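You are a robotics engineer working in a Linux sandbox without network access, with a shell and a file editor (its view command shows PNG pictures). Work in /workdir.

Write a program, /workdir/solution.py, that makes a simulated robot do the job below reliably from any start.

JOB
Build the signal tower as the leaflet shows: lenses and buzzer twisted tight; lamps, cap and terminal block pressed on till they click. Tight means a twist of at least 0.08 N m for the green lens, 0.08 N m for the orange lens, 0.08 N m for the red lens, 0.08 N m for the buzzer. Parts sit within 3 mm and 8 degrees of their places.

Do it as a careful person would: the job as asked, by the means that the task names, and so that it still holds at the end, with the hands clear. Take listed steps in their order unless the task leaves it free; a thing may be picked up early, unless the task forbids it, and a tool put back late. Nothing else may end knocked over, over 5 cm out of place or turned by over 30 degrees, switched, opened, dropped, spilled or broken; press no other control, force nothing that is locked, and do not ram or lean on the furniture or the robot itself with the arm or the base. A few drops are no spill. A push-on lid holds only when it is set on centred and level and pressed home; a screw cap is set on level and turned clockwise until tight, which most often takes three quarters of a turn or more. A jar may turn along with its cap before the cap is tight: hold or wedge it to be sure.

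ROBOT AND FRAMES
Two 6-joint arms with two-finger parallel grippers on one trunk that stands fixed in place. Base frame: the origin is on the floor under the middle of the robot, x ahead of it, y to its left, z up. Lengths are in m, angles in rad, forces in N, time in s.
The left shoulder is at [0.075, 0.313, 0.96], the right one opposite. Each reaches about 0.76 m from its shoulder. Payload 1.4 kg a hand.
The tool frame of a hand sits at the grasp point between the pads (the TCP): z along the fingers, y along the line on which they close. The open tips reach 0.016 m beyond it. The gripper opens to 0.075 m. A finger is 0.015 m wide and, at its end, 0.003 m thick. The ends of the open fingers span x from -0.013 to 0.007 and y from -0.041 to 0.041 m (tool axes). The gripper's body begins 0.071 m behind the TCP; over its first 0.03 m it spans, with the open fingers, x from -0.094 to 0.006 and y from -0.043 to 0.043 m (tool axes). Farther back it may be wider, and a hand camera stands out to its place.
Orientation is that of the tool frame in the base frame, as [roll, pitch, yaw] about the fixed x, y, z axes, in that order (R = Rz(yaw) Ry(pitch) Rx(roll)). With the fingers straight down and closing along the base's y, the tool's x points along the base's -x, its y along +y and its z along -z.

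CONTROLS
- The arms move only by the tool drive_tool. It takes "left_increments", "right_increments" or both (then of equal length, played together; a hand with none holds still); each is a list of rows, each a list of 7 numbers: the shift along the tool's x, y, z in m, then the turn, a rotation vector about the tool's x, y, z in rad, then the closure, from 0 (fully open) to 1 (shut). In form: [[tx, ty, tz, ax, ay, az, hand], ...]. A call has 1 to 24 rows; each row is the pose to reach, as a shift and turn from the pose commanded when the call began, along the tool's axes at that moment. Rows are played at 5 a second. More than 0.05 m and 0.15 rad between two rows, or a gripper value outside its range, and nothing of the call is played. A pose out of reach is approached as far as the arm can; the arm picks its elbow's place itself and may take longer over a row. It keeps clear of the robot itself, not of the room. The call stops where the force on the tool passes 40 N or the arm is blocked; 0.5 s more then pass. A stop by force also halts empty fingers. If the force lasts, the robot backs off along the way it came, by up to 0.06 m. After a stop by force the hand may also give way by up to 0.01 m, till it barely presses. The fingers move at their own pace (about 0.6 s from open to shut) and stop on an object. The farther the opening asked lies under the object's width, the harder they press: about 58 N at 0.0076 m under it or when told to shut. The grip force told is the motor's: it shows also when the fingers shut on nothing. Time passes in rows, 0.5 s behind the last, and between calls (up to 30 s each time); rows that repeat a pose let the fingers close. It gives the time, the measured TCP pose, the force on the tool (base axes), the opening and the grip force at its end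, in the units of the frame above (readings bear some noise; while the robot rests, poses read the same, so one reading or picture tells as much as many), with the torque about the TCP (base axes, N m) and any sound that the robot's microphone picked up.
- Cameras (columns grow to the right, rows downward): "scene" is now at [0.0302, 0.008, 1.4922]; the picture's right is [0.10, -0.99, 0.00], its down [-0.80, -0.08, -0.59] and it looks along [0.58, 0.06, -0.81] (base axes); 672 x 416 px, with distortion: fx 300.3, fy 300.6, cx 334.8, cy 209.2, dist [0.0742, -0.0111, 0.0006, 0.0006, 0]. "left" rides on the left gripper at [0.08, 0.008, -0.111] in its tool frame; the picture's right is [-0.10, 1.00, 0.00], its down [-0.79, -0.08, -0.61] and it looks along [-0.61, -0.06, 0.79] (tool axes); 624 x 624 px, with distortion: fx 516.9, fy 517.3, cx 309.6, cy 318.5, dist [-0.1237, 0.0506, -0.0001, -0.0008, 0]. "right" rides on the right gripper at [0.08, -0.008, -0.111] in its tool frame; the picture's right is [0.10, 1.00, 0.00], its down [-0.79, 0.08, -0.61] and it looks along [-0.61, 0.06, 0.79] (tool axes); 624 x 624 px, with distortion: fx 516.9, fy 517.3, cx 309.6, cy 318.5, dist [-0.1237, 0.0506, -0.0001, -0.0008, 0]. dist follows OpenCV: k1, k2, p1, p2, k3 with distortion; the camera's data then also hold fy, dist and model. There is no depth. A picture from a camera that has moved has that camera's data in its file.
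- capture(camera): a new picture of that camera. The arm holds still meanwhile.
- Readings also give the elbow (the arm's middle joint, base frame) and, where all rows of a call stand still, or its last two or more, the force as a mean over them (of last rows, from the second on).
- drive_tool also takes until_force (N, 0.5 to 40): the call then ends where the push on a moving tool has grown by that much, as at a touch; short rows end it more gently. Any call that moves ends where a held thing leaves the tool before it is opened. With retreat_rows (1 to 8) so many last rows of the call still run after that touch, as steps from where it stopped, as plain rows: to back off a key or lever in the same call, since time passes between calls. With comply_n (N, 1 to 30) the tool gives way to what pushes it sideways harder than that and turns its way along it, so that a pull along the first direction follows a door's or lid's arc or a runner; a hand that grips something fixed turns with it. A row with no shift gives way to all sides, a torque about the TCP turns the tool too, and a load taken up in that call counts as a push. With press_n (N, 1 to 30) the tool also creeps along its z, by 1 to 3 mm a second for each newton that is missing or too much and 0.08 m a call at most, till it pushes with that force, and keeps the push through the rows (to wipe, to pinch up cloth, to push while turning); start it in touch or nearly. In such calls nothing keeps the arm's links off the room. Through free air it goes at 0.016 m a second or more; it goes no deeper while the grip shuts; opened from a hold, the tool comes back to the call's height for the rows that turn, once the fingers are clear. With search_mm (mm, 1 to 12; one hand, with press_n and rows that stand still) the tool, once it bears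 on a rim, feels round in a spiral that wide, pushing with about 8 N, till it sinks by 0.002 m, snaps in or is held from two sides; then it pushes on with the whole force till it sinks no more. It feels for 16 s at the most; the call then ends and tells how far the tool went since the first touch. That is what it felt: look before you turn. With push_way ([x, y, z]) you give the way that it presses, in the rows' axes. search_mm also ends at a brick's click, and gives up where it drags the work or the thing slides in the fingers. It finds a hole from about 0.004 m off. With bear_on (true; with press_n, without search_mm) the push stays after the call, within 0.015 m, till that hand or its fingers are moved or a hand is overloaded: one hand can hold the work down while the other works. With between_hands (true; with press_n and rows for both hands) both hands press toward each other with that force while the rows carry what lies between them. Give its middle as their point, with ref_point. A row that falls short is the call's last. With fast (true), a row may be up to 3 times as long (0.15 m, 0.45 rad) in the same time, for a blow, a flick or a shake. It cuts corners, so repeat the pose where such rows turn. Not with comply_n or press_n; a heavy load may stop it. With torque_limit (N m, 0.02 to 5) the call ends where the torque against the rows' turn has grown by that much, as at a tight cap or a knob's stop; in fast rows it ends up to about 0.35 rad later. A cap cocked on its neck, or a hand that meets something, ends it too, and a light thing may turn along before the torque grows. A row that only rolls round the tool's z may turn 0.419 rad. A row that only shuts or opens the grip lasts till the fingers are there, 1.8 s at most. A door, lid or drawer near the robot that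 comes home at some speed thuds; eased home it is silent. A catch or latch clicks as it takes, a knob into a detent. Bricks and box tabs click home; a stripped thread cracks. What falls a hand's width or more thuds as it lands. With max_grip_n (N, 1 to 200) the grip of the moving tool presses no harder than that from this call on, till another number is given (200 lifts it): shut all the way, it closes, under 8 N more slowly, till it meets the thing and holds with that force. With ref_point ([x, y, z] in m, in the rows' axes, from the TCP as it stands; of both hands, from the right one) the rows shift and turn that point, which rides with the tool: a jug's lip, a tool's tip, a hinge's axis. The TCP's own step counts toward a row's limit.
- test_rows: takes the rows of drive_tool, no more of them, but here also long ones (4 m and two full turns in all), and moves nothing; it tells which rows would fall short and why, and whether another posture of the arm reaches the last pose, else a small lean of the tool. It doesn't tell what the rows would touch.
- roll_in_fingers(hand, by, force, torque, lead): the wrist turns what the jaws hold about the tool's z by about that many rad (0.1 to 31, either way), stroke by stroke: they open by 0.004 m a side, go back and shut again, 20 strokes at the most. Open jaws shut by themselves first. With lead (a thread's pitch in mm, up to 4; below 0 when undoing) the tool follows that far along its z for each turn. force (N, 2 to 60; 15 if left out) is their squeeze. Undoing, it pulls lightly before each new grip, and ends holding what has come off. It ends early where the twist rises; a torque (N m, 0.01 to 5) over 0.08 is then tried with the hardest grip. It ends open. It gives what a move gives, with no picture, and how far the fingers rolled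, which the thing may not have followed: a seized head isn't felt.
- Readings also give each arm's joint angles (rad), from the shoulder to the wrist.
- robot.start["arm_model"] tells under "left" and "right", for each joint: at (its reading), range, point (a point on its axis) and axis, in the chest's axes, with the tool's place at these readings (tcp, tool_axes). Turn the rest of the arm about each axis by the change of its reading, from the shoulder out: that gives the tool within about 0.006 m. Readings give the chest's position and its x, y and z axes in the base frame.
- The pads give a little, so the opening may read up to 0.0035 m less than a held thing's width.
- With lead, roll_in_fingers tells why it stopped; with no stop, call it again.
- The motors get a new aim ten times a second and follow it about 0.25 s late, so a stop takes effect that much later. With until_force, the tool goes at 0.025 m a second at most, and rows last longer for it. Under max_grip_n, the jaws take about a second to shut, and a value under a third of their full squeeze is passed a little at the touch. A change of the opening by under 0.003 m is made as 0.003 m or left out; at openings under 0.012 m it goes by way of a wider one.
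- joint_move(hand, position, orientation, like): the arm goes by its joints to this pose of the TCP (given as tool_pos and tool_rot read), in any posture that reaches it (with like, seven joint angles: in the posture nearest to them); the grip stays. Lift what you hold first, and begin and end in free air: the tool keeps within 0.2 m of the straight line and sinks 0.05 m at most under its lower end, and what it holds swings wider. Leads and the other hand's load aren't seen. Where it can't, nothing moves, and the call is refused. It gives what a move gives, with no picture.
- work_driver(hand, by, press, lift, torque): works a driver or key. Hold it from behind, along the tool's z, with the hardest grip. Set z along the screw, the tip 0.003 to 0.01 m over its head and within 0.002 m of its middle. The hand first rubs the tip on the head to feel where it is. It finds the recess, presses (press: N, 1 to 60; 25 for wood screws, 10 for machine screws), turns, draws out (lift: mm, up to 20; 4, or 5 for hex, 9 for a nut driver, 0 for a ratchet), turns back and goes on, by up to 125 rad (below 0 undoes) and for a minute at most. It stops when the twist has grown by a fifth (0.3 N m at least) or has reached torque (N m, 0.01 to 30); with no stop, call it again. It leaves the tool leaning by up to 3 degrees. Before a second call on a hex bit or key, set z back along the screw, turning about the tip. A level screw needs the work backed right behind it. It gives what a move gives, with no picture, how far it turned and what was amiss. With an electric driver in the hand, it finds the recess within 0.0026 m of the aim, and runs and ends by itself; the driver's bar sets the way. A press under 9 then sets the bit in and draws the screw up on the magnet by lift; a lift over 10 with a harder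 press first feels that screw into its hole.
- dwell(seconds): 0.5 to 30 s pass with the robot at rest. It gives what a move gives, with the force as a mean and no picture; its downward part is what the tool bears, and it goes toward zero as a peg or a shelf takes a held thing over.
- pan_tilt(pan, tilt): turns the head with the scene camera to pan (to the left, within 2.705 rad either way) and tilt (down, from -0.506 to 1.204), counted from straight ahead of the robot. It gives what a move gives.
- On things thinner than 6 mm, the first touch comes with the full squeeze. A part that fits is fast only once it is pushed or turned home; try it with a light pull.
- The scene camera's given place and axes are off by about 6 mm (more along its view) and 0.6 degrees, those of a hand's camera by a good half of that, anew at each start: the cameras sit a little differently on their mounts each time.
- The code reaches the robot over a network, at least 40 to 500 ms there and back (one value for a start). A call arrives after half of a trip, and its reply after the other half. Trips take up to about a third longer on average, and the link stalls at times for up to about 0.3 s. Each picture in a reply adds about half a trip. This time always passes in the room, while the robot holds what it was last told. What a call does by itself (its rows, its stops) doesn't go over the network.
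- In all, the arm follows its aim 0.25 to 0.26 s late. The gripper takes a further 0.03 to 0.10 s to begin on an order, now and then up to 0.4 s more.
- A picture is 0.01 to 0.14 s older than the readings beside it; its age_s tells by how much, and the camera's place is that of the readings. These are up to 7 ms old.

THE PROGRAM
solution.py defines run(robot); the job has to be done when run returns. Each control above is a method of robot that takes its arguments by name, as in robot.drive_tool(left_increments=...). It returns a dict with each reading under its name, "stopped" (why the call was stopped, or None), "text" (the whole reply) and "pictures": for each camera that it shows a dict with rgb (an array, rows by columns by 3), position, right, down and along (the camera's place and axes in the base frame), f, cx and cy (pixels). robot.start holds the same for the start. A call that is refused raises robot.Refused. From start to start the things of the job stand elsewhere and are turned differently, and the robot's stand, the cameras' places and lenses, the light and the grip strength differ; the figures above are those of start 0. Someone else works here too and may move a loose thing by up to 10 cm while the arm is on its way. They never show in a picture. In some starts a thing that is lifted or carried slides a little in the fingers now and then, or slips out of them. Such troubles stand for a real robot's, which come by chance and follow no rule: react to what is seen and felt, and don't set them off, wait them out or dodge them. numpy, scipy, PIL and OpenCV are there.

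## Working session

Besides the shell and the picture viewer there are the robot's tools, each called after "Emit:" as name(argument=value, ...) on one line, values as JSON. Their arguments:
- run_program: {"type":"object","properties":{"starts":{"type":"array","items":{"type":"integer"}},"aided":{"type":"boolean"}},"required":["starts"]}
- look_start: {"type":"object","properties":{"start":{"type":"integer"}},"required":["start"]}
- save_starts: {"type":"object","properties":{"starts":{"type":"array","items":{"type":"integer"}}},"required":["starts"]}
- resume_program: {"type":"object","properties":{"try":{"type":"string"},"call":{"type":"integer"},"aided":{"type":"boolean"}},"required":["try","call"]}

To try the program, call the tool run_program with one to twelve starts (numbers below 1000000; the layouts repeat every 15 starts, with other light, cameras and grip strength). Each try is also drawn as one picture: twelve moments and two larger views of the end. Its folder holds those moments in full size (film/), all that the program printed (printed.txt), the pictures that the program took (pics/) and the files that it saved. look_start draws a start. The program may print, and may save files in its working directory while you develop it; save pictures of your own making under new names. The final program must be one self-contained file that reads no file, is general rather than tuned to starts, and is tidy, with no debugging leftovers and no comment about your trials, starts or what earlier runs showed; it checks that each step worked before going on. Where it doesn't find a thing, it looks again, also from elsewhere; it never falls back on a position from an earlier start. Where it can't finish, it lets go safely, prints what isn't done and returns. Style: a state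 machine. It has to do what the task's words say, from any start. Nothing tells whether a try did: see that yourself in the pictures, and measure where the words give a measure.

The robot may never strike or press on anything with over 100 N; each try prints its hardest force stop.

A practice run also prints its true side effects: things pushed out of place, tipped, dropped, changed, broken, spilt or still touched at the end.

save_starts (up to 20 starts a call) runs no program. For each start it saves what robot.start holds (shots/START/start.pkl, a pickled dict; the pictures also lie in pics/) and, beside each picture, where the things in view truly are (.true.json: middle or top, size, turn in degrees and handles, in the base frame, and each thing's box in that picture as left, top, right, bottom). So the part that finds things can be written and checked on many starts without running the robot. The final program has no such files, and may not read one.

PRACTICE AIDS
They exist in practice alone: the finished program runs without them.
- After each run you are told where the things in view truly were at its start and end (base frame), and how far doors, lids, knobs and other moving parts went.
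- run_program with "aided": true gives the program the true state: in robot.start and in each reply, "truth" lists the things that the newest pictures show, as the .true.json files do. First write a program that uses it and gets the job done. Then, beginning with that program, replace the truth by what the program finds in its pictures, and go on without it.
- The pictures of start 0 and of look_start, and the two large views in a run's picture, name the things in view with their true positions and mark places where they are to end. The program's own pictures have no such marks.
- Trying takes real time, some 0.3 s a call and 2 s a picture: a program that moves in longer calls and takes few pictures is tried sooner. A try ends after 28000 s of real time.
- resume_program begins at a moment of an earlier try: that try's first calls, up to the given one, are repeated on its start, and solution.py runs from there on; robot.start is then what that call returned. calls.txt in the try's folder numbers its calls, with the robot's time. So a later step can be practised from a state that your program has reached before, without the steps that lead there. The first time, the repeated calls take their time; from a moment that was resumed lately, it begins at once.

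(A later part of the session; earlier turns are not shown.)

Emit:
run_program(starts=[120,121,122,123,124,125,126,127,128,129,130,131])

```text
start 120: the program ran to its end; ended at 1111 s after 541 calls; force stops 0; side effects: none; picture: runs/035_start120/film.png
truly, at the start (base frame, m): tower foot middle [0.528, 0.088, 0.765], turned 159.0 degrees; joint ring middle [0.44, -0.107, 0.769], turned -76.0 degrees; joint ring middle [0.483, -0.278, 0.769], turned -76.0 degrees; joint ring middle [0.517, -0.088, 0.769], turned -76.0 degrees; joint ring middle [0.561, -0.258, 0.769], turned -76.0 degrees; green lamp middle [0.474, 0.488, 0.774], turned -84.0 degrees; green lens middle [0.656, 0.33, 0.781], turned -84.0 degrees; orange lamp middle [0.492, 0.313, 0.774], turned -84.0 degrees; orange lens middle [0.563, 0.409, 0.781], turned -84.0 degrees; red lamp middle [0.483, 0.4, 0.774], turned -84.0 degrees; red lens middle [0.638, 0.505, 0.781], turned -84.0 degrees; buzzer middle [0.6, -0.067, 0.776], turned -76.0 degrees; tower cap middle [0.643, -0.238, 0.767], turned -76.0 degrees; terminal block middle [0.461, -0.192, 0.765], turned -76.0 degrees; tower fittings board middle [0.539, -0.173, 0.753], turned -76.0 degrees; tower parts board middle [0.563, 0.409, 0.75], turned -84.0 degrees
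truly, at the end (base frame, m): tower foot middle [0.528, 0.089, 0.765], turned 158.0 degrees; joint ring middle [0.527, 0.089, 0.82], turned -59.0 degrees; joint ring middle [0.528, 0.089, 0.894], turned -50.0 degrees; joint ring middle [0.528, 0.089, 0.857], turned -51.0 degrees; green lens middle [0.528, 0.089, 0.807], turned 68.0 degrees; orange lens middle [0.528, 0.089, 0.844], turned 57.0 degrees; red lamp middle [0.528, 0.089, 0.879], turned -123.0 degrees; red lens middle [0.528, 0.089, 0.881], turned 51.0 degrees; buzzer middle [0.528, 0.089, 0.913], turned 120.0 degrees; tower cap middle [0.528, 0.089, 0.93], turned -41.0 degrees; terminal block middle [0.492, 0.14, 0.768], turned -23.0 degrees; tower parts board middle [0.563, 0.409, 0.75], turned -84.0 degrees; tower fittings board middle [0.539, -0.173, 0.753], turned -76.0 degrees
The tower is built.

start 121: the program ran to its end; ended at 1253 s after 596 calls; force stops 0; side effects: none; picture: runs/035_start121/film.png
truly, at the start (base frame, m): tower foot middle [0.527, 0.091, 0.765], turned -75.0 degrees; joint ring middle [0.362, -0.21, 0.769], turned -63.0 degrees; joint ring middle [0.441, -0.367, 0.769], turned -63.0 degrees; joint ring middle [0.433, -0.174, 0.769], turned -63.0 degrees; joint ring middle [0.512, -0.331, 0.769], turned -63.0 degrees; green lamp middle [0.384, 0.463, 0.774], turned -91.0 degrees; green lens middle [0.546, 0.285, 0.781], turned -91.0 degrees; orange lamp middle [0.381, 0.287, 0.774], turned -91.0 degrees; orange lens middle [0.462, 0.374, 0.781], turned -91.0 degrees; red lamp middle [0.382, 0.375, 0.774], turned -91.0 degrees; red lens middle [0.549, 0.46, 0.781], turned -91.0 degrees; buzzer middle [0.509, -0.136, 0.776], turned -63.0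 degrees; tower cap middle [0.588, -0.293, 0.767], turned -63.0 degrees; terminal block middle [0.401, -0.288, 0.765], turned -63.0 degrees; tower parts board middle [0.462, 0.374, 0.75], turned -91.0 degrees; tower fittings board middle [0.473, -0.252, 0.753], turned -63.0 degrees
truly, at the end (base frame, m): tower foot middle [0.527, 0.091, 0.765], turned -75.0 degrees; joint ring middle [0.527, 0.091, 0.894], turned 7.0 degrees; joint ring middle [0.527, 0.091, 0.782], turned -51.0 degrees; joint ring middle [0.527, 0.091, 0.857], turned 7.0 degrees; green lens middle [0.527, 0.091, 0.807], turned 62.0 degrees; orange lens middle [0.527, 0.091, 0.844], turned 55.0 degrees; red lens middle [0.527, 0.091, 0.881], turned 52.0 degrees; buzzer middle [0.527, 0.091, 0.913], turned 137.0 degrees; tower cap middle [0.527, 0.091, 0.93], turned -24.0 degrees; terminal block middle [0.507, 0.032, 0.768], turned -75.0 degrees; tower fittings board middle [0.473, -0.252, 0.753], turned -63.0 degrees; tower parts board middle [0.462, 0.374, 0.75], turned -91.0 degrees
joint ring: it isn't where it was
joint ring: it isn't where it was
The tower is built.

start 122: the program ran to its end; ended at 1279 s after 564 calls; force stops 0; side effects: none; picture: runs/035_start122/film.png
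truly, at the start (base frame, m): tower foot middle [0.506, 0.043, 0.765], turned -104.0 degrees; joint ring middle [0.382, -0.191, 0.769], turned -74.0 degrees; joint ring middle [0.429, -0.36, 0.769], turned -74.0 degrees; joint ring middle [0.46, -0.169, 0.769], turned -74.0 degrees; joint ring middle [0.506, -0.339, 0.769], turned -74.0 degrees; green lamp middle [0.382, 0.385, 0.774], turned -91.0 degrees; green lens middle [0.545, 0.206, 0.781], turned -91.0 degrees; orange lamp middle [0.38, 0.209, 0.774], turned -91.0 degrees; orange lens middle [0.461, 0.295, 0.781], turned -91.0 degrees; red lamp middle [0.381, 0.297, 0.774], turned -91.0 degrees; red lens middle [0.547, 0.382, 0.781], turned -91.0 degrees; buzzer middle [0.541, -0.146, 0.776], turned -74.0 degrees; tower cap middle [0.588, -0.316, 0.767], turned -74.0 degrees; terminal block middle [0.406, -0.275, 0.765], turned -74.0 degrees; tower parts board middle [0.461, 0.295, 0.75], turned -91.0 degrees; tower fittings board middle [0.483, -0.254, 0.753], turned -74.0 degrees
truly, at the end (base frame, m): tower foot middle [0.505, 0.043, 0.765], turned -106.0 degrees; joint ring middle [0.505, 0.043, 0.82], turned -54.0 degrees; joint ring middle [0.505, 0.043, 0.894], turned -54.0 degrees; joint ring middle [0.505, 0.043, 0.782], turned -54.0 degrees; joint ring middle [0.505, 0.043, 0.857], turned -54.0 degrees; green lens middle [0.505, 0.043, 0.807], turned 69.0 degrees; orange lens middle [0.505, 0.043, 0.844], turned 59.0 degrees; red lamp middle [0.505, 0.043, 0.879], turned -120.0 degrees; red lens middle [0.505, 0.043, 0.881], turned 49.0 degrees; buzzer middle [0.505, 0.043, 0.913], turned 125.0 degrees; tower cap middle [0.505, 0.043, 0.93], turned -35.0 degrees; terminal block middle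 [0.458, 0.003, 0.768], turned -106.0 degrees; tower fittings board middle [0.483, -0.254, 0.753], turned -74.0 degrees; tower parts board middle [0.461, 0.295, 0.75], turned -91.0 degrees
The tower is built.

start 123: the program ran to its end; ended at 1378 s after 581 calls; force stops 0; side effects: none; picture: runs/035_start123/film.png
truly, at the start (base frame, m): tower foot middle [0.555, 0.013, 0.765], turned -5.0 degrees; joint ring middle [0.363, -0.243, 0.769], turned -66.0 degrees; joint ring middle [0.433, -0.404, 0.769], turned -66.0 degrees; joint ring middle [0.436, -0.211, 0.769], turned -66.0 degrees; joint ring middle [0.506, -0.373, 0.769], turned -66.0 degrees; green lamp middle [0.463, 0.366, 0.774], turned -85.0 degrees; green lens middle [0.641, 0.204, 0.781], turned -85.0 degrees; orange lamp middle [0.477, 0.19, 0.774], turned -85.0 degrees; orange lens middle [0.549, 0.285, 0.781], turned -85.0 degrees; red lamp middle [0.47, 0.278, 0.774], turned -85.0 degrees; red lens middle [0.627, 0.379, 0.781], turned -85.0 degrees; buzzer middle [0.514, -0.177, 0.776], turned -66.0 degrees; tower cap middle [0.584, -0.338, 0.767], turned -66.0 degrees; terminal block middle [0.398, -0.324, 0.765], turned -66.0 degrees; tower fittings board middle [0.471, -0.292, 0.753], turned -66.0 degrees; tower parts board middle [0.549, 0.285, 0.75], turned -85.0 degrees
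truly, at the end (base frame, m): tower foot middle [0.554, 0.015, 0.765], turned -10.0 degrees; joint ring middle [0.554, 0.015, 0.82], turned -62.0 degrees; joint ring middle [0.554, 0.015, 0.894], turned -2.0 degrees; joint ring middle [0.554, 0.015, 0.782], turned -63.0 degrees; joint ring middle [0.554, 0.016, 0.857], turned -3.0 degrees; green lens middle [0.554, 0.015, 0.807], turned 70.0 degrees; orange lens middle [0.554, 0.015, 0.844], turned 58.0 degrees; red lamp middle [0.554, 0.015, 0.879], turned -114.0 degrees; red lens middle [0.554, 0.015, 0.881], turned 54.0 degrees; buzzer middle [0.554, 0.015, 0.913], turned 131.0 degrees; tower cap middle [0.554, 0.015, 0.93], turned -29.0 degrees; terminal block middle [0.599, -0.027, 0.768], turned -9.0 degrees; tower fittings board middle [0.471, -0.292, 0.753], turned -66.0 degrees; tower parts board middle [0.549, 0.285, 0.75], turned -85.0 degrees
orange lens: it isn't where it was
The tower is built.

start 124: the program ran to its end; ended at 561 s after 189 calls; force stops 0; side effects: none; picture: runs/035_start124/film.png
truly, at the start (base frame, m): tower foot middle [0.422, 0.141, 0.765], turned 67.0 degrees; joint ring middle [0.407, -0.098, 0.769], turned -107.0 degrees; joint ring middle [0.356, -0.266, 0.769], turned -107.0 degrees; joint ring middle [0.483, -0.121, 0.769], turned -107.0 degrees; joint ring middle [0.433, -0.289, 0.769], turned -107.0 degrees; green lamp middle [0.397, 0.518, 0.774], turned -97.0 degrees; green lens middle [0.54, 0.324, 0.781], turned -97.0 degrees; orange lamp middle [0.376, 0.344, 0.774], turned -97.0 degrees; orange lens middle [0.466, 0.421, 0.781], turned -97.0 degrees; red lamp middle [0.386, 0.431, 0.774], turned -97.0 degrees; red lens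 middle [0.561, 0.498, 0.781], turned -97.0 degrees; buzzer middle [0.565, -0.145, 0.776], turned -107.0 degrees; tower cap middle [0.514, -0.314, 0.767], turned -107.0 degrees; terminal block middle [0.382, -0.182, 0.765], turned -107.0 degrees; tower fittings board middle [0.458, -0.205, 0.753], turned -107.0 degrees; tower parts board middle [0.466, 0.421, 0.75], turned -97.0 degrees
truly, at the end (base frame, m): tower foot middle [0.422, 0.141, 0.765], turned 67.0 degrees; joint ring middle [0.407, -0.098, 0.769], turned -107.0 degrees; joint ring middle [0.356, -0.266, 0.769], turned -107.0 degrees; joint ring middle [0.483, -0.121, 0.769], turned -107.0 degrees; joint ring middle [0.433, -0.289, 0.769], turned -107.0 degrees; green lamp middle [0.397, 0.518, 0.774], turned -97.0 degrees; green lens middle [0.54, 0.324, 0.781], turned -97.0 degrees; orange lamp middle [0.376, 0.344, 0.774], turned -97.0 degrees; orange lens middle [0.466, 0.421, 0.781], turned -97.0 degrees; red lamp middle [0.386, 0.431, 0.774], turned -97.0 degrees; red lens middle [0.561, 0.498, 0.781], turned -97.0 degrees; buzzer middle [0.565, -0.145, 0.776], turned -107.0 degrees; tower cap middle [0.514, -0.314, 0.767], turned -107.0 degrees; terminal block middle [0.383, -0.18, 0.77], turned -107.0 degrees; tower fittings board middle [0.458, -0.205, 0.753], turned -107.0 degrees; tower parts board middle [0.466, 0.421, 0.75], turned -97.0 degrees
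terminal block: it isn't home
terminal block: its place is out of reach as it is held
terminal block: its place is out of reach as it is held
terminal block: its place is out of reach as it is held
terminal block: a pose is out of reach
terminal block: its place is out of reach as it is held
terminal block: a pose is out of reach
terminal block: no arm reaches both it and its place
terminal block: no arm reaches both it and its place
Not done: terminal block, joint ring, green lamp, green lens, joint ring, orange lamp, orange lens, joint ring, red lamp, red lens, joint ring, buzzer, cap

start 125: the program ran to its end; ended at 1275 s after 525 calls; force stops 0; side effects: none; picture: runs/035_start125/film.png
truly, at the start (base frame, m): tower foot middle [0.502, 0.197, 0.765], turned 89.0 degrees; joint ring middle [0.355, 0.052, 0.769], turned -99.0 degrees; joint ring middle [0.327, -0.122, 0.769], turned -99.0 degrees; joint ring middle [0.434, 0.039, 0.769], turned -99.0 degrees; joint ring middle [0.406, -0.134, 0.769], turned -99.0 degrees; green lamp middle [0.418, 0.546, 0.774], turned -89.0 degrees; green lens middle [0.585, 0.371, 0.781], turned -89.0 degrees; orange lamp middle [0.42, 0.37, 0.774], turned -89.0 degrees; orange lens middle [0.499, 0.458, 0.781], turned -89.0 degrees; red lamp middle [0.419, 0.458, 0.774], turned -89.0 degrees; red lens middle [0.583, 0.547, 0.781], turned -89.0 degrees; buzzer middle [0.518, 0.026, 0.776], turned -99.0 degrees; tower cap middle [0.49, -0.148, 0.767], turned -99.0 degrees; terminal block middle [0.341, -0.035, 0.765], turned -99.0 degrees; tower fittings board middle [0.42, -0.048, 0.753], turned -99.0 degrees; tower parts board middle [0.499, 0.458, 0.75], turned -89.0 degrees
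truly, at the end (base frame, m): tower foot middle [0.501, 0.197, 0.765], turned 87.0 degrees; joint ring middle [0.501, 0.197, 0.82], turned -48.0 degrees; joint ring middle [0.501, 0.197, 0.894], turned -30.0 degrees; joint ring middle [0.501, 0.198, 0.857], turned -48.0 degrees; green lens middle [0.501, 0.197, 0.807], turned 67.0 degrees; orange lens middle [0.501, 0.197, 0.844], turned 57.0 degrees; red lens middle [0.501, 0.197, 0.881], turned 52.0 degrees; buzzer middle [0.501, 0.197, 0.913], turned 98.0 degrees; tower cap middle [0.501, 0.197, 0.93], turned -67.0 degrees; terminal block middle [0.538, 0.247, 0.768], turned -93.0 degrees; tower parts board middle [0.499, 0.458, 0.75], turned -89.0 degrees; tower fittings board middle [0.42, -0.048, 0.753], turned -99.0 degrees
The tower is built.

start 126: the program ran to its end; ended at 1325 s after 559 calls; force stops 0; side effects: none; picture: runs/035_start126/film.png
truly, at the start (base frame, m): tower foot middle [0.521, 0.022, 0.765], turned 3.0 degrees; joint ring middle [0.415, -0.26, 0.769], turned -76.0 degrees; joint ring middle [0.459, -0.431, 0.769], turned -76.0 degrees; joint ring middle [0.493, -0.24, 0.769], turned -76.0 degrees; joint ring middle [0.537, -0.411, 0.769], turned -76.0 degrees; green lamp middle [0.453, 0.415, 0.774], turned -102.0 degrees; green lens middle [0.576, 0.207, 0.781], turned -102.0 degrees; orange lamp middle [0.415, 0.243, 0.774], turned -102.0 degrees; orange lens middle [0.512, 0.311, 0.781], turned -102.0 degrees; red lamp middle [0.434, 0.329, 0.774], turned -102.0 degrees; red lens middle [0.614, 0.379, 0.781], turned -102.0 degrees; buzzer middle [0.575, -0.219, 0.776], turned -76.0 degrees; tower cap middle [0.619, -0.39, 0.767], turned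 -76.0 degrees; terminal block middle [0.437, -0.345, 0.765], turned -76.0 degrees; tower fittings board middle [0.515, -0.325, 0.753], turned -76.0 degrees; tower parts board middle [0.512, 0.311, 0.75], turned -102.0 degrees
truly, at the end (base frame, m): tower foot middle [0.521, 0.023, 0.765], turned 1.0 degrees; joint ring middle [0.521, 0.023, 0.82], turned -55.0 degrees; joint ring middle [0.52, 0.023, 0.894], turned 0.0 degrees; joint ring middle [0.521, 0.023, 0.782], turned -57.0 degrees; joint ring middle [0.521, 0.023, 0.857], turned -54.0 degrees; green lens middle [0.521, 0.023, 0.807], turned 51.0 degrees; orange lens middle [0.521, 0.023, 0.844], turned 46.0 degrees; red lamp middle [0.52, 0.023, 0.879], turned -136.0 degrees; red lens middle [0.521, 0.023, 0.881], turned 44.0 degrees; buzzer middle [0.521, 0.023, 0.913], turned 132.0 degrees; tower cap middle [0.521, 0.023, 0.93], turned -32.0 degrees; terminal block middle [0.574, -0.01, 0.768], turned 2.0 degrees; tower fittings board middle [0.515, -0.325, 0.753], turned -76.0 degrees; tower parts board middle [0.512, 0.311, 0.75], turned -102.0 degrees
The tower is built.

start 127: the program ran to its end; ended at 1074 s after 546 calls; force stops 0; side effects: none; picture: runs/035_start127/film.png
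truly, at the start (base frame, m): tower foot middle [0.522, 0.024, 0.765], turned -128.0 degrees; joint ring middle [0.451, -0.171, 0.769], turned -94.0 degrees; joint ring middle [0.439, -0.347, 0.769], turned -94.0 degrees; joint ring middle [0.531, -0.177, 0.769], turned -94.0 degrees; joint ring middle [0.518, -0.352, 0.769], turned -94.0 degrees; green lamp middle [0.426, 0.4, 0.774], turned -71.0 degrees; green lens middle [0.639, 0.287, 0.781], turned -71.0 degrees; orange lamp middle [0.483, 0.233, 0.774], turned -71.0 degrees; orange lens middle [0.53, 0.343, 0.781], turned -71.0 degrees; red lamp middle [0.455, 0.317, 0.774], turned -71.0 degrees; red lens middle [0.582, 0.453, 0.781], turned -71.0 degrees; buzzer middle [0.616, -0.183, 0.776], turned -94.0 degrees; tower cap middle [0.604, -0.358, 0.767], turned -94.0 degrees; terminal block middle [0.445, -0.259, 0.765], turned -94.0 degrees; tower parts board middle [0.53, 0.343, 0.75], turned -71.0 degrees; tower fittings board middle [0.525, -0.265, 0.753], turned -94.0 degrees
truly, at the end (base frame, m): tower foot middle [0.521, 0.025, 0.765], turned -130.0 degrees; joint ring middle [0.521, 0.024, 0.82], turned -55.0 degrees; joint ring middle [0.521, 0.025, 0.894], turned -53.0 degrees; joint ring middle [0.521, 0.024, 0.857], turned -55.0 degrees; green lens middle [0.521, 0.025, 0.807], turned 78.0 degrees; orange lens middle [0.521, 0.025, 0.844], turned 73.0 degrees; red lamp middle [0.521, 0.025, 0.879], turned -104.0 degrees; red lens middle [0.521, 0.025, 0.881], turned 62.0 degrees; buzzer middle [0.521, 0.025, 0.913], turned 109.0 degrees; tower cap middle [0.521, 0.025, 0.93], turned -52.0 degrees; terminal block middle [0.462, 0.007, 0.768], turned -129.0 degrees; tower fittings board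 middle [0.525, -0.265, 0.753], turned -94.0 degrees; tower parts board middle [0.53, 0.343, 0.75], turned -71.0 degrees
The tower is built.

start 128: the program ran to its end; ended at 1189 s after 530 calls; force stops 0; side effects: none; picture: runs/035_start128/film.png
truly, at the start (base frame, m): tower foot middle [0.471, 0.026, 0.765], turned -178.0 degrees; joint ring middle [0.313, -0.171, 0.769], turned -87.0 degrees; joint ring middle [0.323, -0.347, 0.769], turned -87.0 degrees; joint ring middle [0.393, -0.166, 0.769], turned -87.0 degrees; joint ring middle [0.403, -0.342, 0.769], turned -87.0 degrees; green lamp middle [0.326, 0.44, 0.774], turned -72.0 degrees; green lens middle [0.537, 0.324, 0.781], turned -72.0 degrees; orange lamp middle [0.38, 0.273, 0.774], turned -72.0 degrees; orange lens middle [0.429, 0.381, 0.781], turned -72.0 degrees; red lamp middle [0.353, 0.356, 0.774], turned -72.0 degrees; red lens middle [0.482, 0.491, 0.781], turned -72.0 degrees; buzzer middle [0.477, -0.161, 0.776], turned -87.0 degrees; tower cap middle [0.488, -0.337, 0.767], turned -87.0 degrees; terminal block middle [0.318, -0.259, 0.765], turned -87.0 degrees; tower fittings board middle [0.398, -0.254, 0.753], turned -87.0 degrees; tower parts board middle [0.429, 0.381, 0.75], turned -72.0 degrees
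truly, at the end (base frame, m): tower foot middle [0.471, 0.026, 0.765], turned -179.0 degrees; joint ring middle [0.47, 0.026, 0.82], turned -108.0 degrees; joint ring middle [0.471, 0.026, 0.894], turned -52.0 degrees; joint ring middle [0.47, 0.026, 0.782], turned -54.0 degrees; joint ring middle [0.47, 0.026, 0.857], turned -53.0 degrees; green lens middle [0.471, 0.026, 0.807], turned 72.0 degrees; orange lens middle [0.471, 0.026, 0.844], turned 64.0 degrees; red lamp middle [0.47, 0.027, 0.879], turned -115.0 degrees; red lens middle [0.471, 0.026, 0.881], turned 50.0 degrees; buzzer middle [0.471, 0.026, 0.913], turned 115.0 degrees; tower cap middle [0.471, 0.026, 0.93], turned -42.0 degrees; terminal block middle [0.418, 0.059, 0.768], turned 2.0 degrees; tower fittings board middle [0.398, -0.254, 0.753], turned -87.0 degrees; tower parts board middle [0.429, 0.381, 0.75], turned -72.0 degrees
The tower is built.

start 129: the program ran to its end; ended at 1133 s after 537 calls; force stops 0; side effects: none; picture: runs/035_start129/film.png
truly, at the start (base frame, m): tower foot middle [0.517, -0.036, 0.765], turned -157.0 degrees; joint ring middle [0.366, -0.216, 0.769], turned -104.0 degrees; joint ring middle [0.323, -0.387, 0.769], turned -104.0 degrees; joint ring middle [0.444, -0.236, 0.769], turned -104.0 degrees; joint ring middle [0.4, -0.406, 0.769], turned -104.0 degrees; green lamp middle [0.378, 0.309, 0.774], turned -82.0 degrees; green lens middle [0.566, 0.158, 0.781], turned -82.0 degrees; orange lamp middle [0.402, 0.135, 0.774], turned -82.0 degrees; orange lens middle [0.469, 0.233, 0.781], turned -82.0 degrees; red lamp middle [0.39, 0.222, 0.774], turned -82.0 degrees; red lens middle [0.541, 0.332, 0.781], turned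 -82.0 degrees; buzzer middle [0.526, -0.257, 0.776], turned -104.0 degrees; tower cap middle [0.483, -0.427, 0.767], turned -104.0 degrees; terminal block middle [0.345, -0.301, 0.765], turned -104.0 degrees; tower parts board middle [0.469, 0.233, 0.75], turned -82.0 degrees; tower fittings board middle [0.422, -0.321, 0.753], turned -104.0 degrees
truly, at the end (base frame, m): tower foot middle [0.516, -0.036, 0.765], turned -158.0 degrees; joint ring middle [0.516, -0.036, 0.82], turned -115.0 degrees; joint ring middle [0.516, -0.036, 0.894], turned -59.0 degrees; joint ring middle [0.516, -0.036, 0.782], turned -61.0 degrees; joint ring middle [0.516, -0.036, 0.857], turned -59.0 degrees; green lens middle [0.516, -0.036, 0.807], turned 76.0 degrees; orange lens middle [0.516, -0.036, 0.844], turned 70.0 degrees; red lamp middle [0.516, -0.035, 0.879], turned -105.0 degrees; red lens middle [0.516, -0.036, 0.881], turned 57.0 degrees; buzzer middle [0.516, -0.036, 0.913], turned 100.0 degrees; tower cap middle [0.516, -0.036, 0.93], turned -55.0 degrees; terminal block middle [0.455, -0.023, 0.768], turned 22.0 degrees; tower fittings board middle [0.422, -0.321, 0.753], turned -104.0 degrees; tower parts board middle [0.469, 0.233, 0.75], turned -82.0 degrees
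The tower is built.

start 130: the program ran to its end; ended at 1079 s after 538 calls; force stops 0; side effects: none; picture: runs/035_start130/film.png
truly, at the start (base frame, m): tower foot middle [0.438, 0.162, 0.765], turned -89.0 degrees; joint ring middle [0.32, 0.011, 0.769], turned -89.0 degrees; joint ring middle [0.323, -0.165, 0.769], turned -89.0 degrees; joint ring middle [0.4, 0.012, 0.769], turned -89.0 degrees; joint ring middle [0.403, -0.164, 0.769], turned -89.0 degrees; green lamp middle [0.321, 0.561, 0.774], turned -77.0 degrees; green lens middle [0.522, 0.427, 0.781], turned -77.0 degrees; orange lamp middle [0.361, 0.39, 0.774], turned -77.0 degrees; orange lens middle [0.419, 0.494, 0.781], turned -77.0 degrees; red lamp middle [0.341, 0.476, 0.774], turned -77.0 degrees; red lens middle [0.482, 0.599, 0.781], turned -77.0 degrees; buzzer middle [0.485, 0.013, 0.776], turned -89.0 degrees; tower cap middle [0.487, -0.163, 0.767], turned -89.0 degrees; terminal block middle [0.321, -0.077, 0.765], turned -89.0 degrees; tower fittings board middle [0.401, -0.076, 0.753], turned -89.0 degrees; tower parts board middle [0.419, 0.494, 0.75], turned -77.0 degrees
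truly, at the end (base frame, m): tower foot middle [0.437, 0.163, 0.765], turned -91.0 degrees; joint ring middle [0.437, 0.162, 0.82], turned -38.0 degrees; joint ring middle [0.437, 0.163, 0.894], turned -20.0 degrees; joint ring middle [0.438, 0.163, 0.782], turned -56.0 degrees; joint ring middle [0.438, 0.163, 0.857], turned -54.0 degrees; green lens middle [0.437, 0.163, 0.807], turned 67.0 degrees; orange lens middle [0.437, 0.163, 0.844], turned 56.0 degrees; red lens middle [0.437, 0.163, 0.881], turned 53.0 degrees; buzzer middle [0.437, 0.163, 0.913], turned 104.0 degrees; tower cap middle [0.437, 0.163, 0.93], turned -56.0 degrees; terminal block middle [0.403, 0.111, 0.768], turned -90.0 degrees; tower parts board middle [0.419, 0.494, 0.75], turned -77.0 degrees; tower fittings board middle [0.401, -0.076, 0.753], turned -89.0 degrees
The tower is built.

start 131: the program ran to its end; ended at 1328 s after 578 calls; force stops 0; side effects: none; picture: runs/035_start131/film.png
truly, at the start (base frame, m): tower foot middle [0.57, 0.077, 0.765], turned -40.0 degrees; joint ring middle [0.375, -0.14, 0.769], turned -85.0 degrees; joint ring middle [0.392, -0.315, 0.769], turned -85.0 degrees; joint ring middle [0.455, -0.132, 0.769], turned -85.0 degrees; joint ring middle [0.471, -0.308, 0.769], turned -85.0 degrees; green lamp middle [0.457, 0.472, 0.774], turned -86.0 degrees; green lens middle [0.634, 0.309, 0.781], turned -86.0 degrees; orange lamp middle [0.47, 0.297, 0.774], turned -86.0 degrees; orange lens middle [0.543, 0.391, 0.781], turned -86.0 degrees; red lamp middle [0.463, 0.385, 0.774], turned -86.0 degrees; red lens middle [0.621, 0.485, 0.781], turned -86.0 degrees; buzzer middle [0.539, -0.125, 0.776], turned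 -85.0 degrees; tower cap middle [0.556, -0.3, 0.767], turned -85.0 degrees; terminal block middle [0.383, -0.227, 0.765], turned -85.0 degrees; tower fittings board middle [0.463, -0.22, 0.753], turned -85.0 degrees; tower parts board middle [0.543, 0.391, 0.75], turned -86.0 degrees
truly, at the end (base frame, m): tower foot middle [0.568, 0.079, 0.765], turned -43.0 degrees; joint ring middle [0.569, 0.078, 0.894], turned -56.0 degrees; joint ring middle [0.568, 0.078, 0.857], turned -56.0 degrees; green lens middle [0.568, 0.079, 0.807], turned 67.0 degrees; orange lens middle [0.568, 0.079, 0.844], turned 55.0 degrees; red lens middle [0.568, 0.079, 0.881], turned 52.0 degrees; buzzer middle [0.568, 0.079, 0.913], turned 121.0 degrees; tower cap middle [0.568, 0.079, 0.93], turned -44.0 degrees; terminal block middle [0.583, 0.018, 0.768], turned -42.0 degrees; tower fittings board middle [0.463, -0.22, 0.753], turned -85.0 degrees; tower parts board middle [0.543, 0.391, 0.75], turned -86.0 degrees
buzzer: the right arm stopped: stopped in row 13 (right hand): the held thing left the tool; the commanded pose is now the measured one
The tower is built.
```

```bash
cd /workdir; grep -v "\['stops so far: [0-9]*'\]" runs/035_start124/dev.txt | cut -c1-170 | head -170
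```

```text
## start 0 terminal block call 0 foot [0.0 0.0]
## survey 0 terminal block call 4 foot [0.0 0.0]
  scene pic 1
## calibrate 0 terminal block call 6 foot [418.4 148.8]
  fit 0 find_fingers [2.4 -1.8 -1.0|-0.1 0.2 -0.1] sup 0.95 sc 0.83 n 224 0.3s
  fit 1 see_tower [1.8 -7.6 -5.9|-0.2 0.8 0.0] sup 0.97 sc 0.73 n 298 0.6s
  fit 2 see_tower [0.2 1.6 0.2|0.4 0.6 -0.0] sup 0.98 sc 0.68 n 369 0.6s
  fit 3 see_tower [0.1 -0.8 0.4|-0.4 0.2 -0.0] sup 0.96 sc 0.69 n 359 0.8s
  fit 4 see_tower [0.1 0.0 0.1|0.2 0.1 -0.0] sup 0.93 sc 0.68 n 384 0.5s
## calibrate 0 terminal block call 18 foot [422.4 142.3]
  fit 5 find_fingers [2.2 -7.3 1.1|-0.1 -0.0 -0.1] sup 0.95 sc 0.80 n 242 0.3s
  fit 6 see_tower [-2.3 14.1 12.0|4.3 -1.3 -0.0] sup 0.91 sc 0.70 n 316 0.7s
  fit 7 see_tower [-0.3 0.9 -0.0|0.0 0.2 0.0] sup 0.88 sc 0.69 n 390 0.8s
  fit 8 see_tower [0.2 -0.5 1.0|-0.4 -0.0 -0.0] sup 0.94 sc 0.68 n 403 1.2s
  fit 9 see_tower [0.5 -0.3 0.4|-0.0 0.1 -0.0] sup 0.93 sc 0.69 n 421 0.7s
## choose 0 terminal block call 30 foot [423.3 142.5]
  plan left 0.5 -1.24 -0.284 part [375.0 -175.0 778.0] 0
## approach 0 terminal block call 30 foot [423.3 142.5]
  fit 10 see_part [8.5 -11.4 -2.6|0.4 1.3 72.3] sup 0.99 sc 0.71 n 114 3.1s
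  fit 11 see_part [1.2 5.3 -1.4|-0.4 0.4 1.9] sup 0.89 sc 0.70 n 120 0.3s
  plan right 0.75 1.26 1.21 part [381.6 -182.6 777.9] 1.29
## take 0 terminal block call 39 foot [423.3 142.5]
  fit 12 see_part [0.9 0.7 -0.4|-0.6 0.1 -1.3] sup 0.88 sc 0.63 n 137 0.3s
  settle 2 [-0.5 -0.1 -0.3|0.1 -0.1 0.0] trim [-1.1 0.1 -1.5]
   hold w 13.2 tip-part (heading frame) [-2.4 0.6 -12.5] pitch 0.75 take-yaw -0.696
    take [-94.5 -361.5 20.1|-0.1 0.3 3.3] F [-0.7, 0.7, -1.7] Tz 0.06 w 0.0132 54.3
## bring 0 terminal block call 46 foot [423.3 142.5]
  fit 13 see_held [-1.5 -1.5 0.9|-0.5 0.5 -0.4] sup 0.80 sc 0.40 n 127 0.2s
  fit 14 see_held [-0.1 2.3 -3.1|-10.6 3.6 -1.3] sup 0.82 sc 0.50 n 135 0.4s
  fit 15 see_tower [0.1 -1.6 0.1|-0.2 0.2 0.0] sup 0.97 sc 0.81 n 232 1.4s
  settle 2 [-0.7 -1.2 -2.7|-1.0 0.7 -0.1] trim [1.4 0.6 5.4]
## line_up 0 terminal block call 51 foot [423.7 141.4]
  settle 3 [0.5 -0.2 0.8|-0.1 -0.2 -0.2] trim [-0.1 -0.2 -1.2]
  fit 16 see_held [0.5 0.1 -0.1|0.4 0.8 -0.1] sup 0.82 sc 0.51 n 124 0.2s
  fit 17 see_held [-1.9 -6.1 3.6|11.3 -3.5 -0.1] sup 0.80 sc 0.53 n 136 0.2s
  fit 18 see_tower [-1.2 -0.6 0.2|0.0 -0.3 -0.0] sup 0.85 sc 0.66 n 440 0.4s
  settle 4 [0.1 -0.0 0.9|-0.5 0.7 -0.3] trim [1.3 2.4 6.5]
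  fit 19 see_held [0.4 0.2 -0.6|-1.7 1.1 -0.8] sup 0.78 sc 0.55 n 142 0.3s
  fit 20 see_held [-2.0 -5.4 3.3|9.8 -3.7 -0.2] sup 0.85 sc 0.52 n 129 0.4s
  fit 21 see_tower [-0.6 -0.5 0.8|-0.0 -0.2 -0.0] sup 0.84 sc 0.65 n 451 0.5s
  settle 5 [0.1 -0.1 1.1|-0.6 0.6 -0.2] trim [2.5 2.0 5.4]
  fit 22 see_held [0.1 -0.1 -0.1|0.0 0.4 -0.2] sup 0.84 sc 0.58 n 156 0.3s
  fit 23 see_held [0.1 -0.2 -0.1|0.1 0.4 -0.2] sup 0.83 sc 0.57 n 157 0.3s
  fit 24 see_tower [0.6 0.2 0.2|0.1 -0.1 -0.0] sup 0.86 sc 0.66 n 456 0.5s
    line_up [-0.5 -0.2 11.7|-0.6 1.0 0.0] F [-0.8, 0.3, -0.9] Tz -0.03 w 0.013 53.9
## seat 0 terminal block call 66 foot [422.7 141.5]
    seat [-0.6 -1.6 4.0|-1.1 0.9 -0.2] F [0.9, 1.6, 0.7] Tz 0 w 0.013 54.7
## press 0 terminal block call 68 foot [422.7 141.5]
    push 19 False [0.8 -0.5 0.9|-0.4 0.8 -1.1] F [5.6, 4.6, -2.3] Tz -0.14 w 0.013 54.2
    press [0.8 -0.5 0.9|-0.4 0.8 -1.1] F [5.6, 4.6, -2.3] Tz -0.14 w 0.013 54.2
## back_off 0 terminal block call 69 foot [422.7 141.5]
  fit 25 see_held [0.1 0.1 -0.0|0.1 0.2 -0.0] sup 0.80 sc 0.54 n 159 0.3s
  fit 26 see_held [0.2 0.2 -0.0|0.1 0.3 -0.0] sup 0.79 sc 0.54 n 159 0.4s
  fit 27 see_tower [0.4 -0.3 1.2|-0.1 0.1 -0.0] sup 0.92 sc 0.63 n 510 0.4s
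    back_off [-1.7 -0.4 10.2|-0.3 0.8 -0.3] F [1.3, 2.4, -4.5] Tz -0.1 w 0.013 53.5
## bring 0 terminal block call 72 foot [422.9 141.3]
## put_back 0 terminal block call 72 foot [422.9 141.3]
  settle 1 [0.3 -0.4 0.3|-0.1 0.1 -0.1] trim [0.0 0.0 0.0]
  XX put_back 0 terminal block Setback('its place is out of reach as it is held')
## recover 0 terminal block call 79 foot [422.9 141.3]
## survey 0 terminal block call 81 foot [422.9 141.3]
  scene pic 20
## choose 0 terminal block call 83 foot [418.6 150.6]
  plan left 0.5 -1.23 -0.27 part [375.0 -170.0 778.0] 0
## approach 0 terminal block call 83 foot [418.6 150.6]
  fit 28 see_part [6.1 -16.2 0.5|0.1 1.2 71.9] sup 1.00 sc 0.71 n 114 2.6s
  fit 29 see_part [1.5 0.4 -0.7|-0.2 1.3 2.6] sup 0.95 sc 0.70 n 147 0.4s
  plan right 0.75 1.25 1.2 part [380.8 -183.4 777.8] 1.3
## take 0 terminal block call 92 foot [418.6 150.6]
  fit 30 see_part [0.2 0.5 -0.1|-0.4 0.5 -0.9] sup 0.90 sc 0.67 n 128 0.3s
  settle 2 [-0.3 0.3 0.4|0.3 -0.2 0.0] trim [-1.0 -0.3 -0.9]
   hold w 13 tip-part (heading frame) [-1.6 -0.0 -11.4] pitch 0.75 take-yaw -1.87
    take [-91.2 -369.7 19.8|-0.0 0.3 4.8] F [0.7, 0.4, -1.3] Tz 0.01 w 0.013 54.1
## bring 0 terminal block call 99 foot [418.6 150.6]
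  fit 31 see_held [-1.4 -0.3 0.4|-1.2 0.3 2.2] sup 0.66 sc 0.36 n 171 0.3s
  fit 32 see_held [0.4 4.1 -4.4|-12.7 4.7 1.3] sup 0.82 sc 0.58 n 136 0.3s
  fit 33 see_tower [4.7 -9.8 -0.2|-0.6 0.3 -0.0] sup 1.00 sc 0.85 n 145 1.3s
## put_back 0 terminal block call 102 foot [422.3 143.2]
  settle 1 [0.2 -0.2 0.4|-0.2 0.2 -0.3] trim [0.0 0.0 0.0]
  XX put_back 0 terminal block Setback('its place is out of reach as it is held')
## recover 0 terminal block call 109 foot [422.3 143.2]
## survey 0 terminal block call 111 foot [422.3 143.2]
  scene pic 25
## choose 0 terminal block call 113 foot [418.7 145.9]
  plan right 0.7 0.355 0.865 part [370.0 -185.0 778.0] 0
## approach 0 terminal block call 113 foot [418.7 145.9]
  fit 34 see_part [13.1 1.8 0.4|-0.3 1.2 72.3] sup 0.95 sc 0.77 n 138 2.5s
  fit 35 see_part [-2.4 0.9 -0.3|-0.6 -0.4 0.0] sup 0.93 sc 0.69 n 141 0.4s
  plan right 0.75 1.26 1.2 part [380.8 -182.5 777.8] 1.26
## take 0 terminal block call 118 foot [418.7 145.9]
  fit 36 see_part [-0.3 1.2 -0.2|-0.2 0.6 2.1] sup 0.88 sc 0.63 n 137 0.3s
  settle 2 [0.4 -0.1 0.3|0.2 -0.1 -0.0] trim [-0.8 0.3 -1.1]
   hold w 13.2 tip-part (heading frame) [-1.9 -0.2 -11.8] pitch 0.75 take-yaw -2.21
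    take [-92.3 -363.3 19.7|-0.0 0.7 6.3] F [0.1, 0.6, -2.6] Tz 0.01 w 0.0132 54.3
## bring 0 terminal block call 125 foot [418.7 145.9]
  fit 37 see_held [-0.8 -0.2 -0.4|-2.5 1.5 0.9] sup 0.62 sc 0.32 n 147 0.3s
  fit 38 see_held [2.0 7.5 -5.5|-12.4 5.3 0.6] sup 0.71 sc 0.51 n 148 0.3s
  fit 39 see_tower [3.1 -3.2 0.4|-0.3 0.1 0.0] sup 0.99 sc 0.82 n 194 1.2s
## put_back 0 terminal block call 128 foot [421.3 143.4]
  settle 3 [0.5 -0.1 0.0|-0.1 -0.1 -0.3] trim [0.7 0.2 -0.6]
  XX put_back 0 terminal block Setback('its place is out of reach as it is held')
## recover 0 terminal block call 137 foot [421.3 143.4]
## survey 0 terminal block call 139 foot [421.3 143.4]
  scene pic 30
## choose 0 terminal block call 141 foot [423.7 150.3]
  plan left 0.5 -0.978 -0.267 part [380.0 -175.0 778.0] 0
## approach 0 terminal block call 141 foot [423.7 150.3]
  fit 40 see_part [-2.8 2.4 11.1|3.8 4.9 83.0] sup 0.54 sc 0.36 n 123 2.3s
  XX approach 0 terminal block Setback('a pose is out of reach')
## recover 0 terminal block call 145 foot [423.7 150.3]
## survey 0 terminal block call 147 foot [423.7 150.3]
  scene pic 32
## choose 0 terminal block call 149 foot [420.0 150.0]
  plan left 0.55 -1.24 -0.274 part [375.0 -180.0 778.0] 0
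## approach 0 terminal block call 149 foot [420.0 150.0]
  fit 41 see_part [2.9 10.0 11.0|3.0 8.0 79.0] sup 0.63 sc 0.43 n 126 2.4s
  REJECT left dz 11 tilt 7.87
  fit 42 see_part [5.8 -6.9 -4.4|-4.7 2.1 -7.2] sup 0.63 sc 0.36 n 145 0.3s
  REJECT right dz 6.59 tilt 5.18
  plan right 0.75 1.39 1.16 part [383.7 -176.9 784.6] 1.26
## take 0 terminal block call 158 foot [420.0 150.0]
  fit 43 see_part [-0.9 -1.4 -0.1|-0.4 0.9 0.0] sup 0.58 sc 0.27 n 169 0.2s
  settle 2 [0.1 -0.0 0.2|-0.0 -0.0 -0.2] trim [-0.9 0.0 -1.0]
   hold w 13 tip-part (heading frame) [-2.2 0.7 -11.9] pitch 0.75 take-yaw 7.15
    take [-92.5 -363.5 22.2|-0.1 0.3 5.6] F [-0.4, -0.2, -1.3] Tz 0.01 w 0.013 54.3
## bring 0 terminal block call 165 foot [420.0 150.0]
  fit 44 see_held [0.3 -0.7 -2.1|0.2 1.9 2.5] sup 0.44 sc 0.25 n 155 0.3s
  fit 45 see_held [-0.9 -2.3 -1.2|-13.7 6.3 5.4] sup 0.72 sc 0.49 n 157 0.4s
  fit 46 see_tower [2.4 -7.9 -3.6|-0.5 -0.1 -0.0] sup 0.97 sc 0.82 n 196 1.2s
## put_back 0 terminal block call 168 foot [422.4 144.5]
  settle 1 [0.2 -0.4 0.0|-0.3 -0.1 -0.3] trim [0.0 0.0 0.0]
  XX put_back 0 terminal block Setback('its place is out of reach as it is held')
## recover 0 terminal block call 175 foot [422.4 144.5]
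## survey 0 terminal block call 177 foot [422.4 144.5]
  scene pic 37
## choose 0 terminal block call 179 foot [418.6 150.6]
  plan left 0.5 -0.973 -0.27 part [380.0 -170.0 778.0] 0
## approach 0 terminal block call 179 foot [418.6 150.6]
  fit 47 see_part [9.3 -23.3 -4.9|1.4 -0.5 50.1] sup 0.45 sc 0.31 n 102 1.7s
  XX approach 0 terminal block Setback('a pose is out of reach')
## recover 0 terminal block call 183 foot [418.6 150.6]
## survey 0 terminal block call 185 foot [418.6 150.6]
  scene pic 39
## choose 0 terminal block call 187 foot [418.7 145.9]
  XX choose 0 terminal block Setback('no arm reaches both it and its place')
## recover 0 terminal block call 187 foot [418.7 145.9]
## survey 0 terminal block call 187 foot [418.7 145.9]
  scene pic 40
## choose 0 terminal block call 189 foot [423.7 150.3]
  XX choose 0 terminal block Setback('no arm reaches both it and its place')
## give_up 0 terminal block call 189 foot [423.7 150.3]
left off [0.5, 0.0, -0.3, -0.8, 1.4, 1.5] gain [-0.1, -0.0, 0.1, -0.2, -0.5, 0.3] play 0.00188
right off [0.4, 1.5, -0.5, 2.6, 1.4, -1.5] gain [0.6, 0.2, 0.4, -0.2, -0.2, 0.3] play 0.0021
END done 0
```

View /workdir/runs/035_start124/film.png

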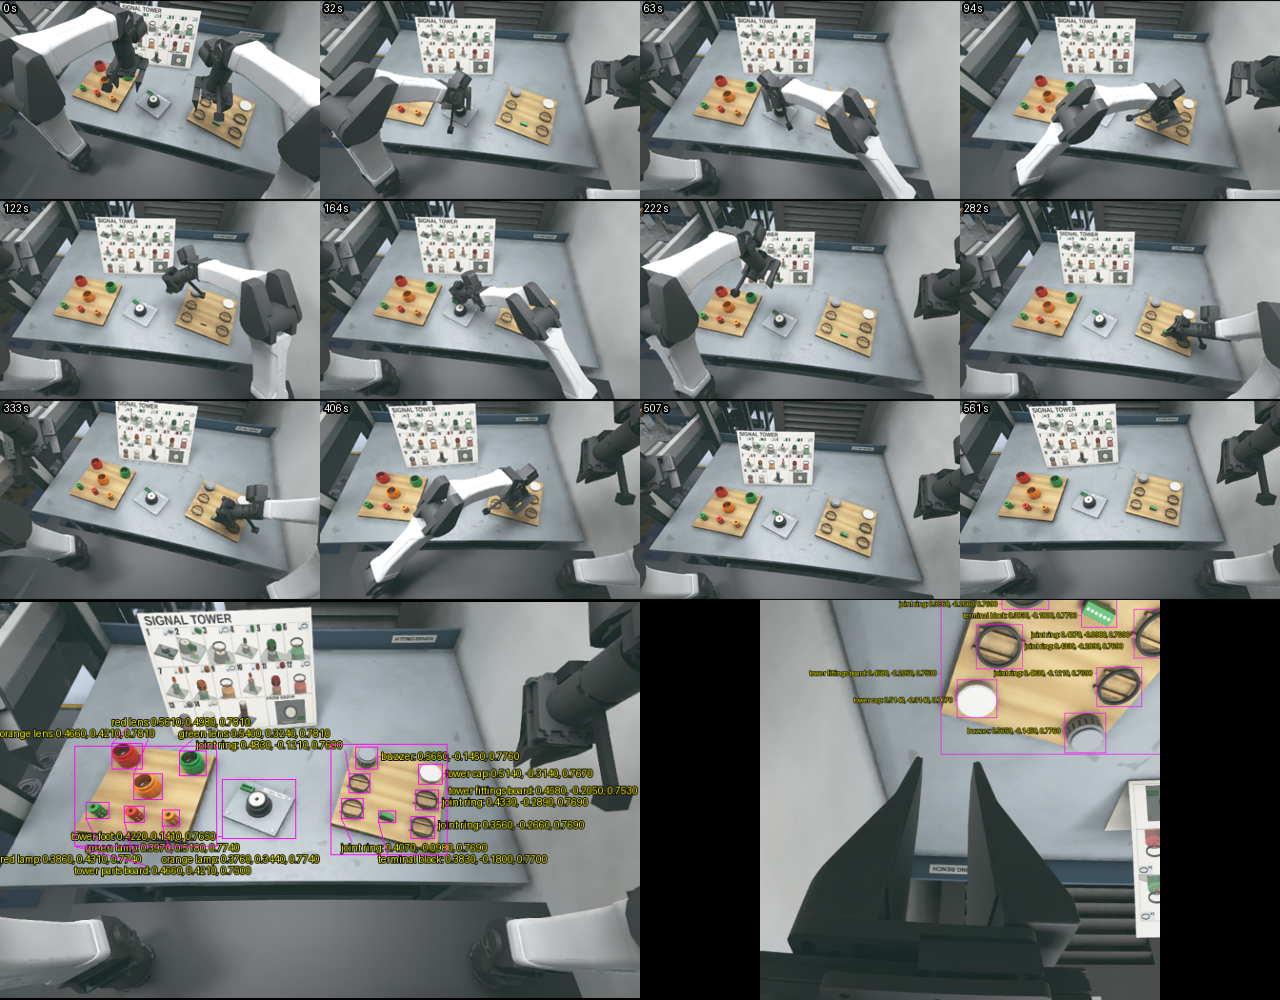

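```bash
cd /workdir && cat fv.py; python3 fv.py 035_start124 12 13 14 16 17 22 25 31 32
```

```text
"""fv.py run fit... : overlays; also helpers"""
from dv import *
def getfit(run,n):
    run=glob.glob(f'runs/{run}*')[0] if not run.startswith('runs') else run
    F=pickle.load(open(run+'/fits.pkl','rb'))[n]
    pics=[p[:-4] for p in sorted(glob.glob(run+'/pics/*.png'),key=lambda p:int(os.path.basename(p).split('_')[0])) if not os.path.basename(p).startswith('000')]
    v=View(load(pics[F['pic']-1]),F['cam']); v.covers=[(Shape(**s),p) for s,p in F['covers']]
    return v,Shape(**F['shape']),F
if __name__=='__main__':
    items=[]
    for n in sys.argv[2:]:
        v,s,F=getfit(sys.argv[1],int(n)); items.append((v,[(s,F['place'])],'%s %s %.2f'%(n,F['who'],F['support'])))
    overlay(items,size=int(os.environ.get('S',380)),cols=int(os.environ.get('C',4)))
```

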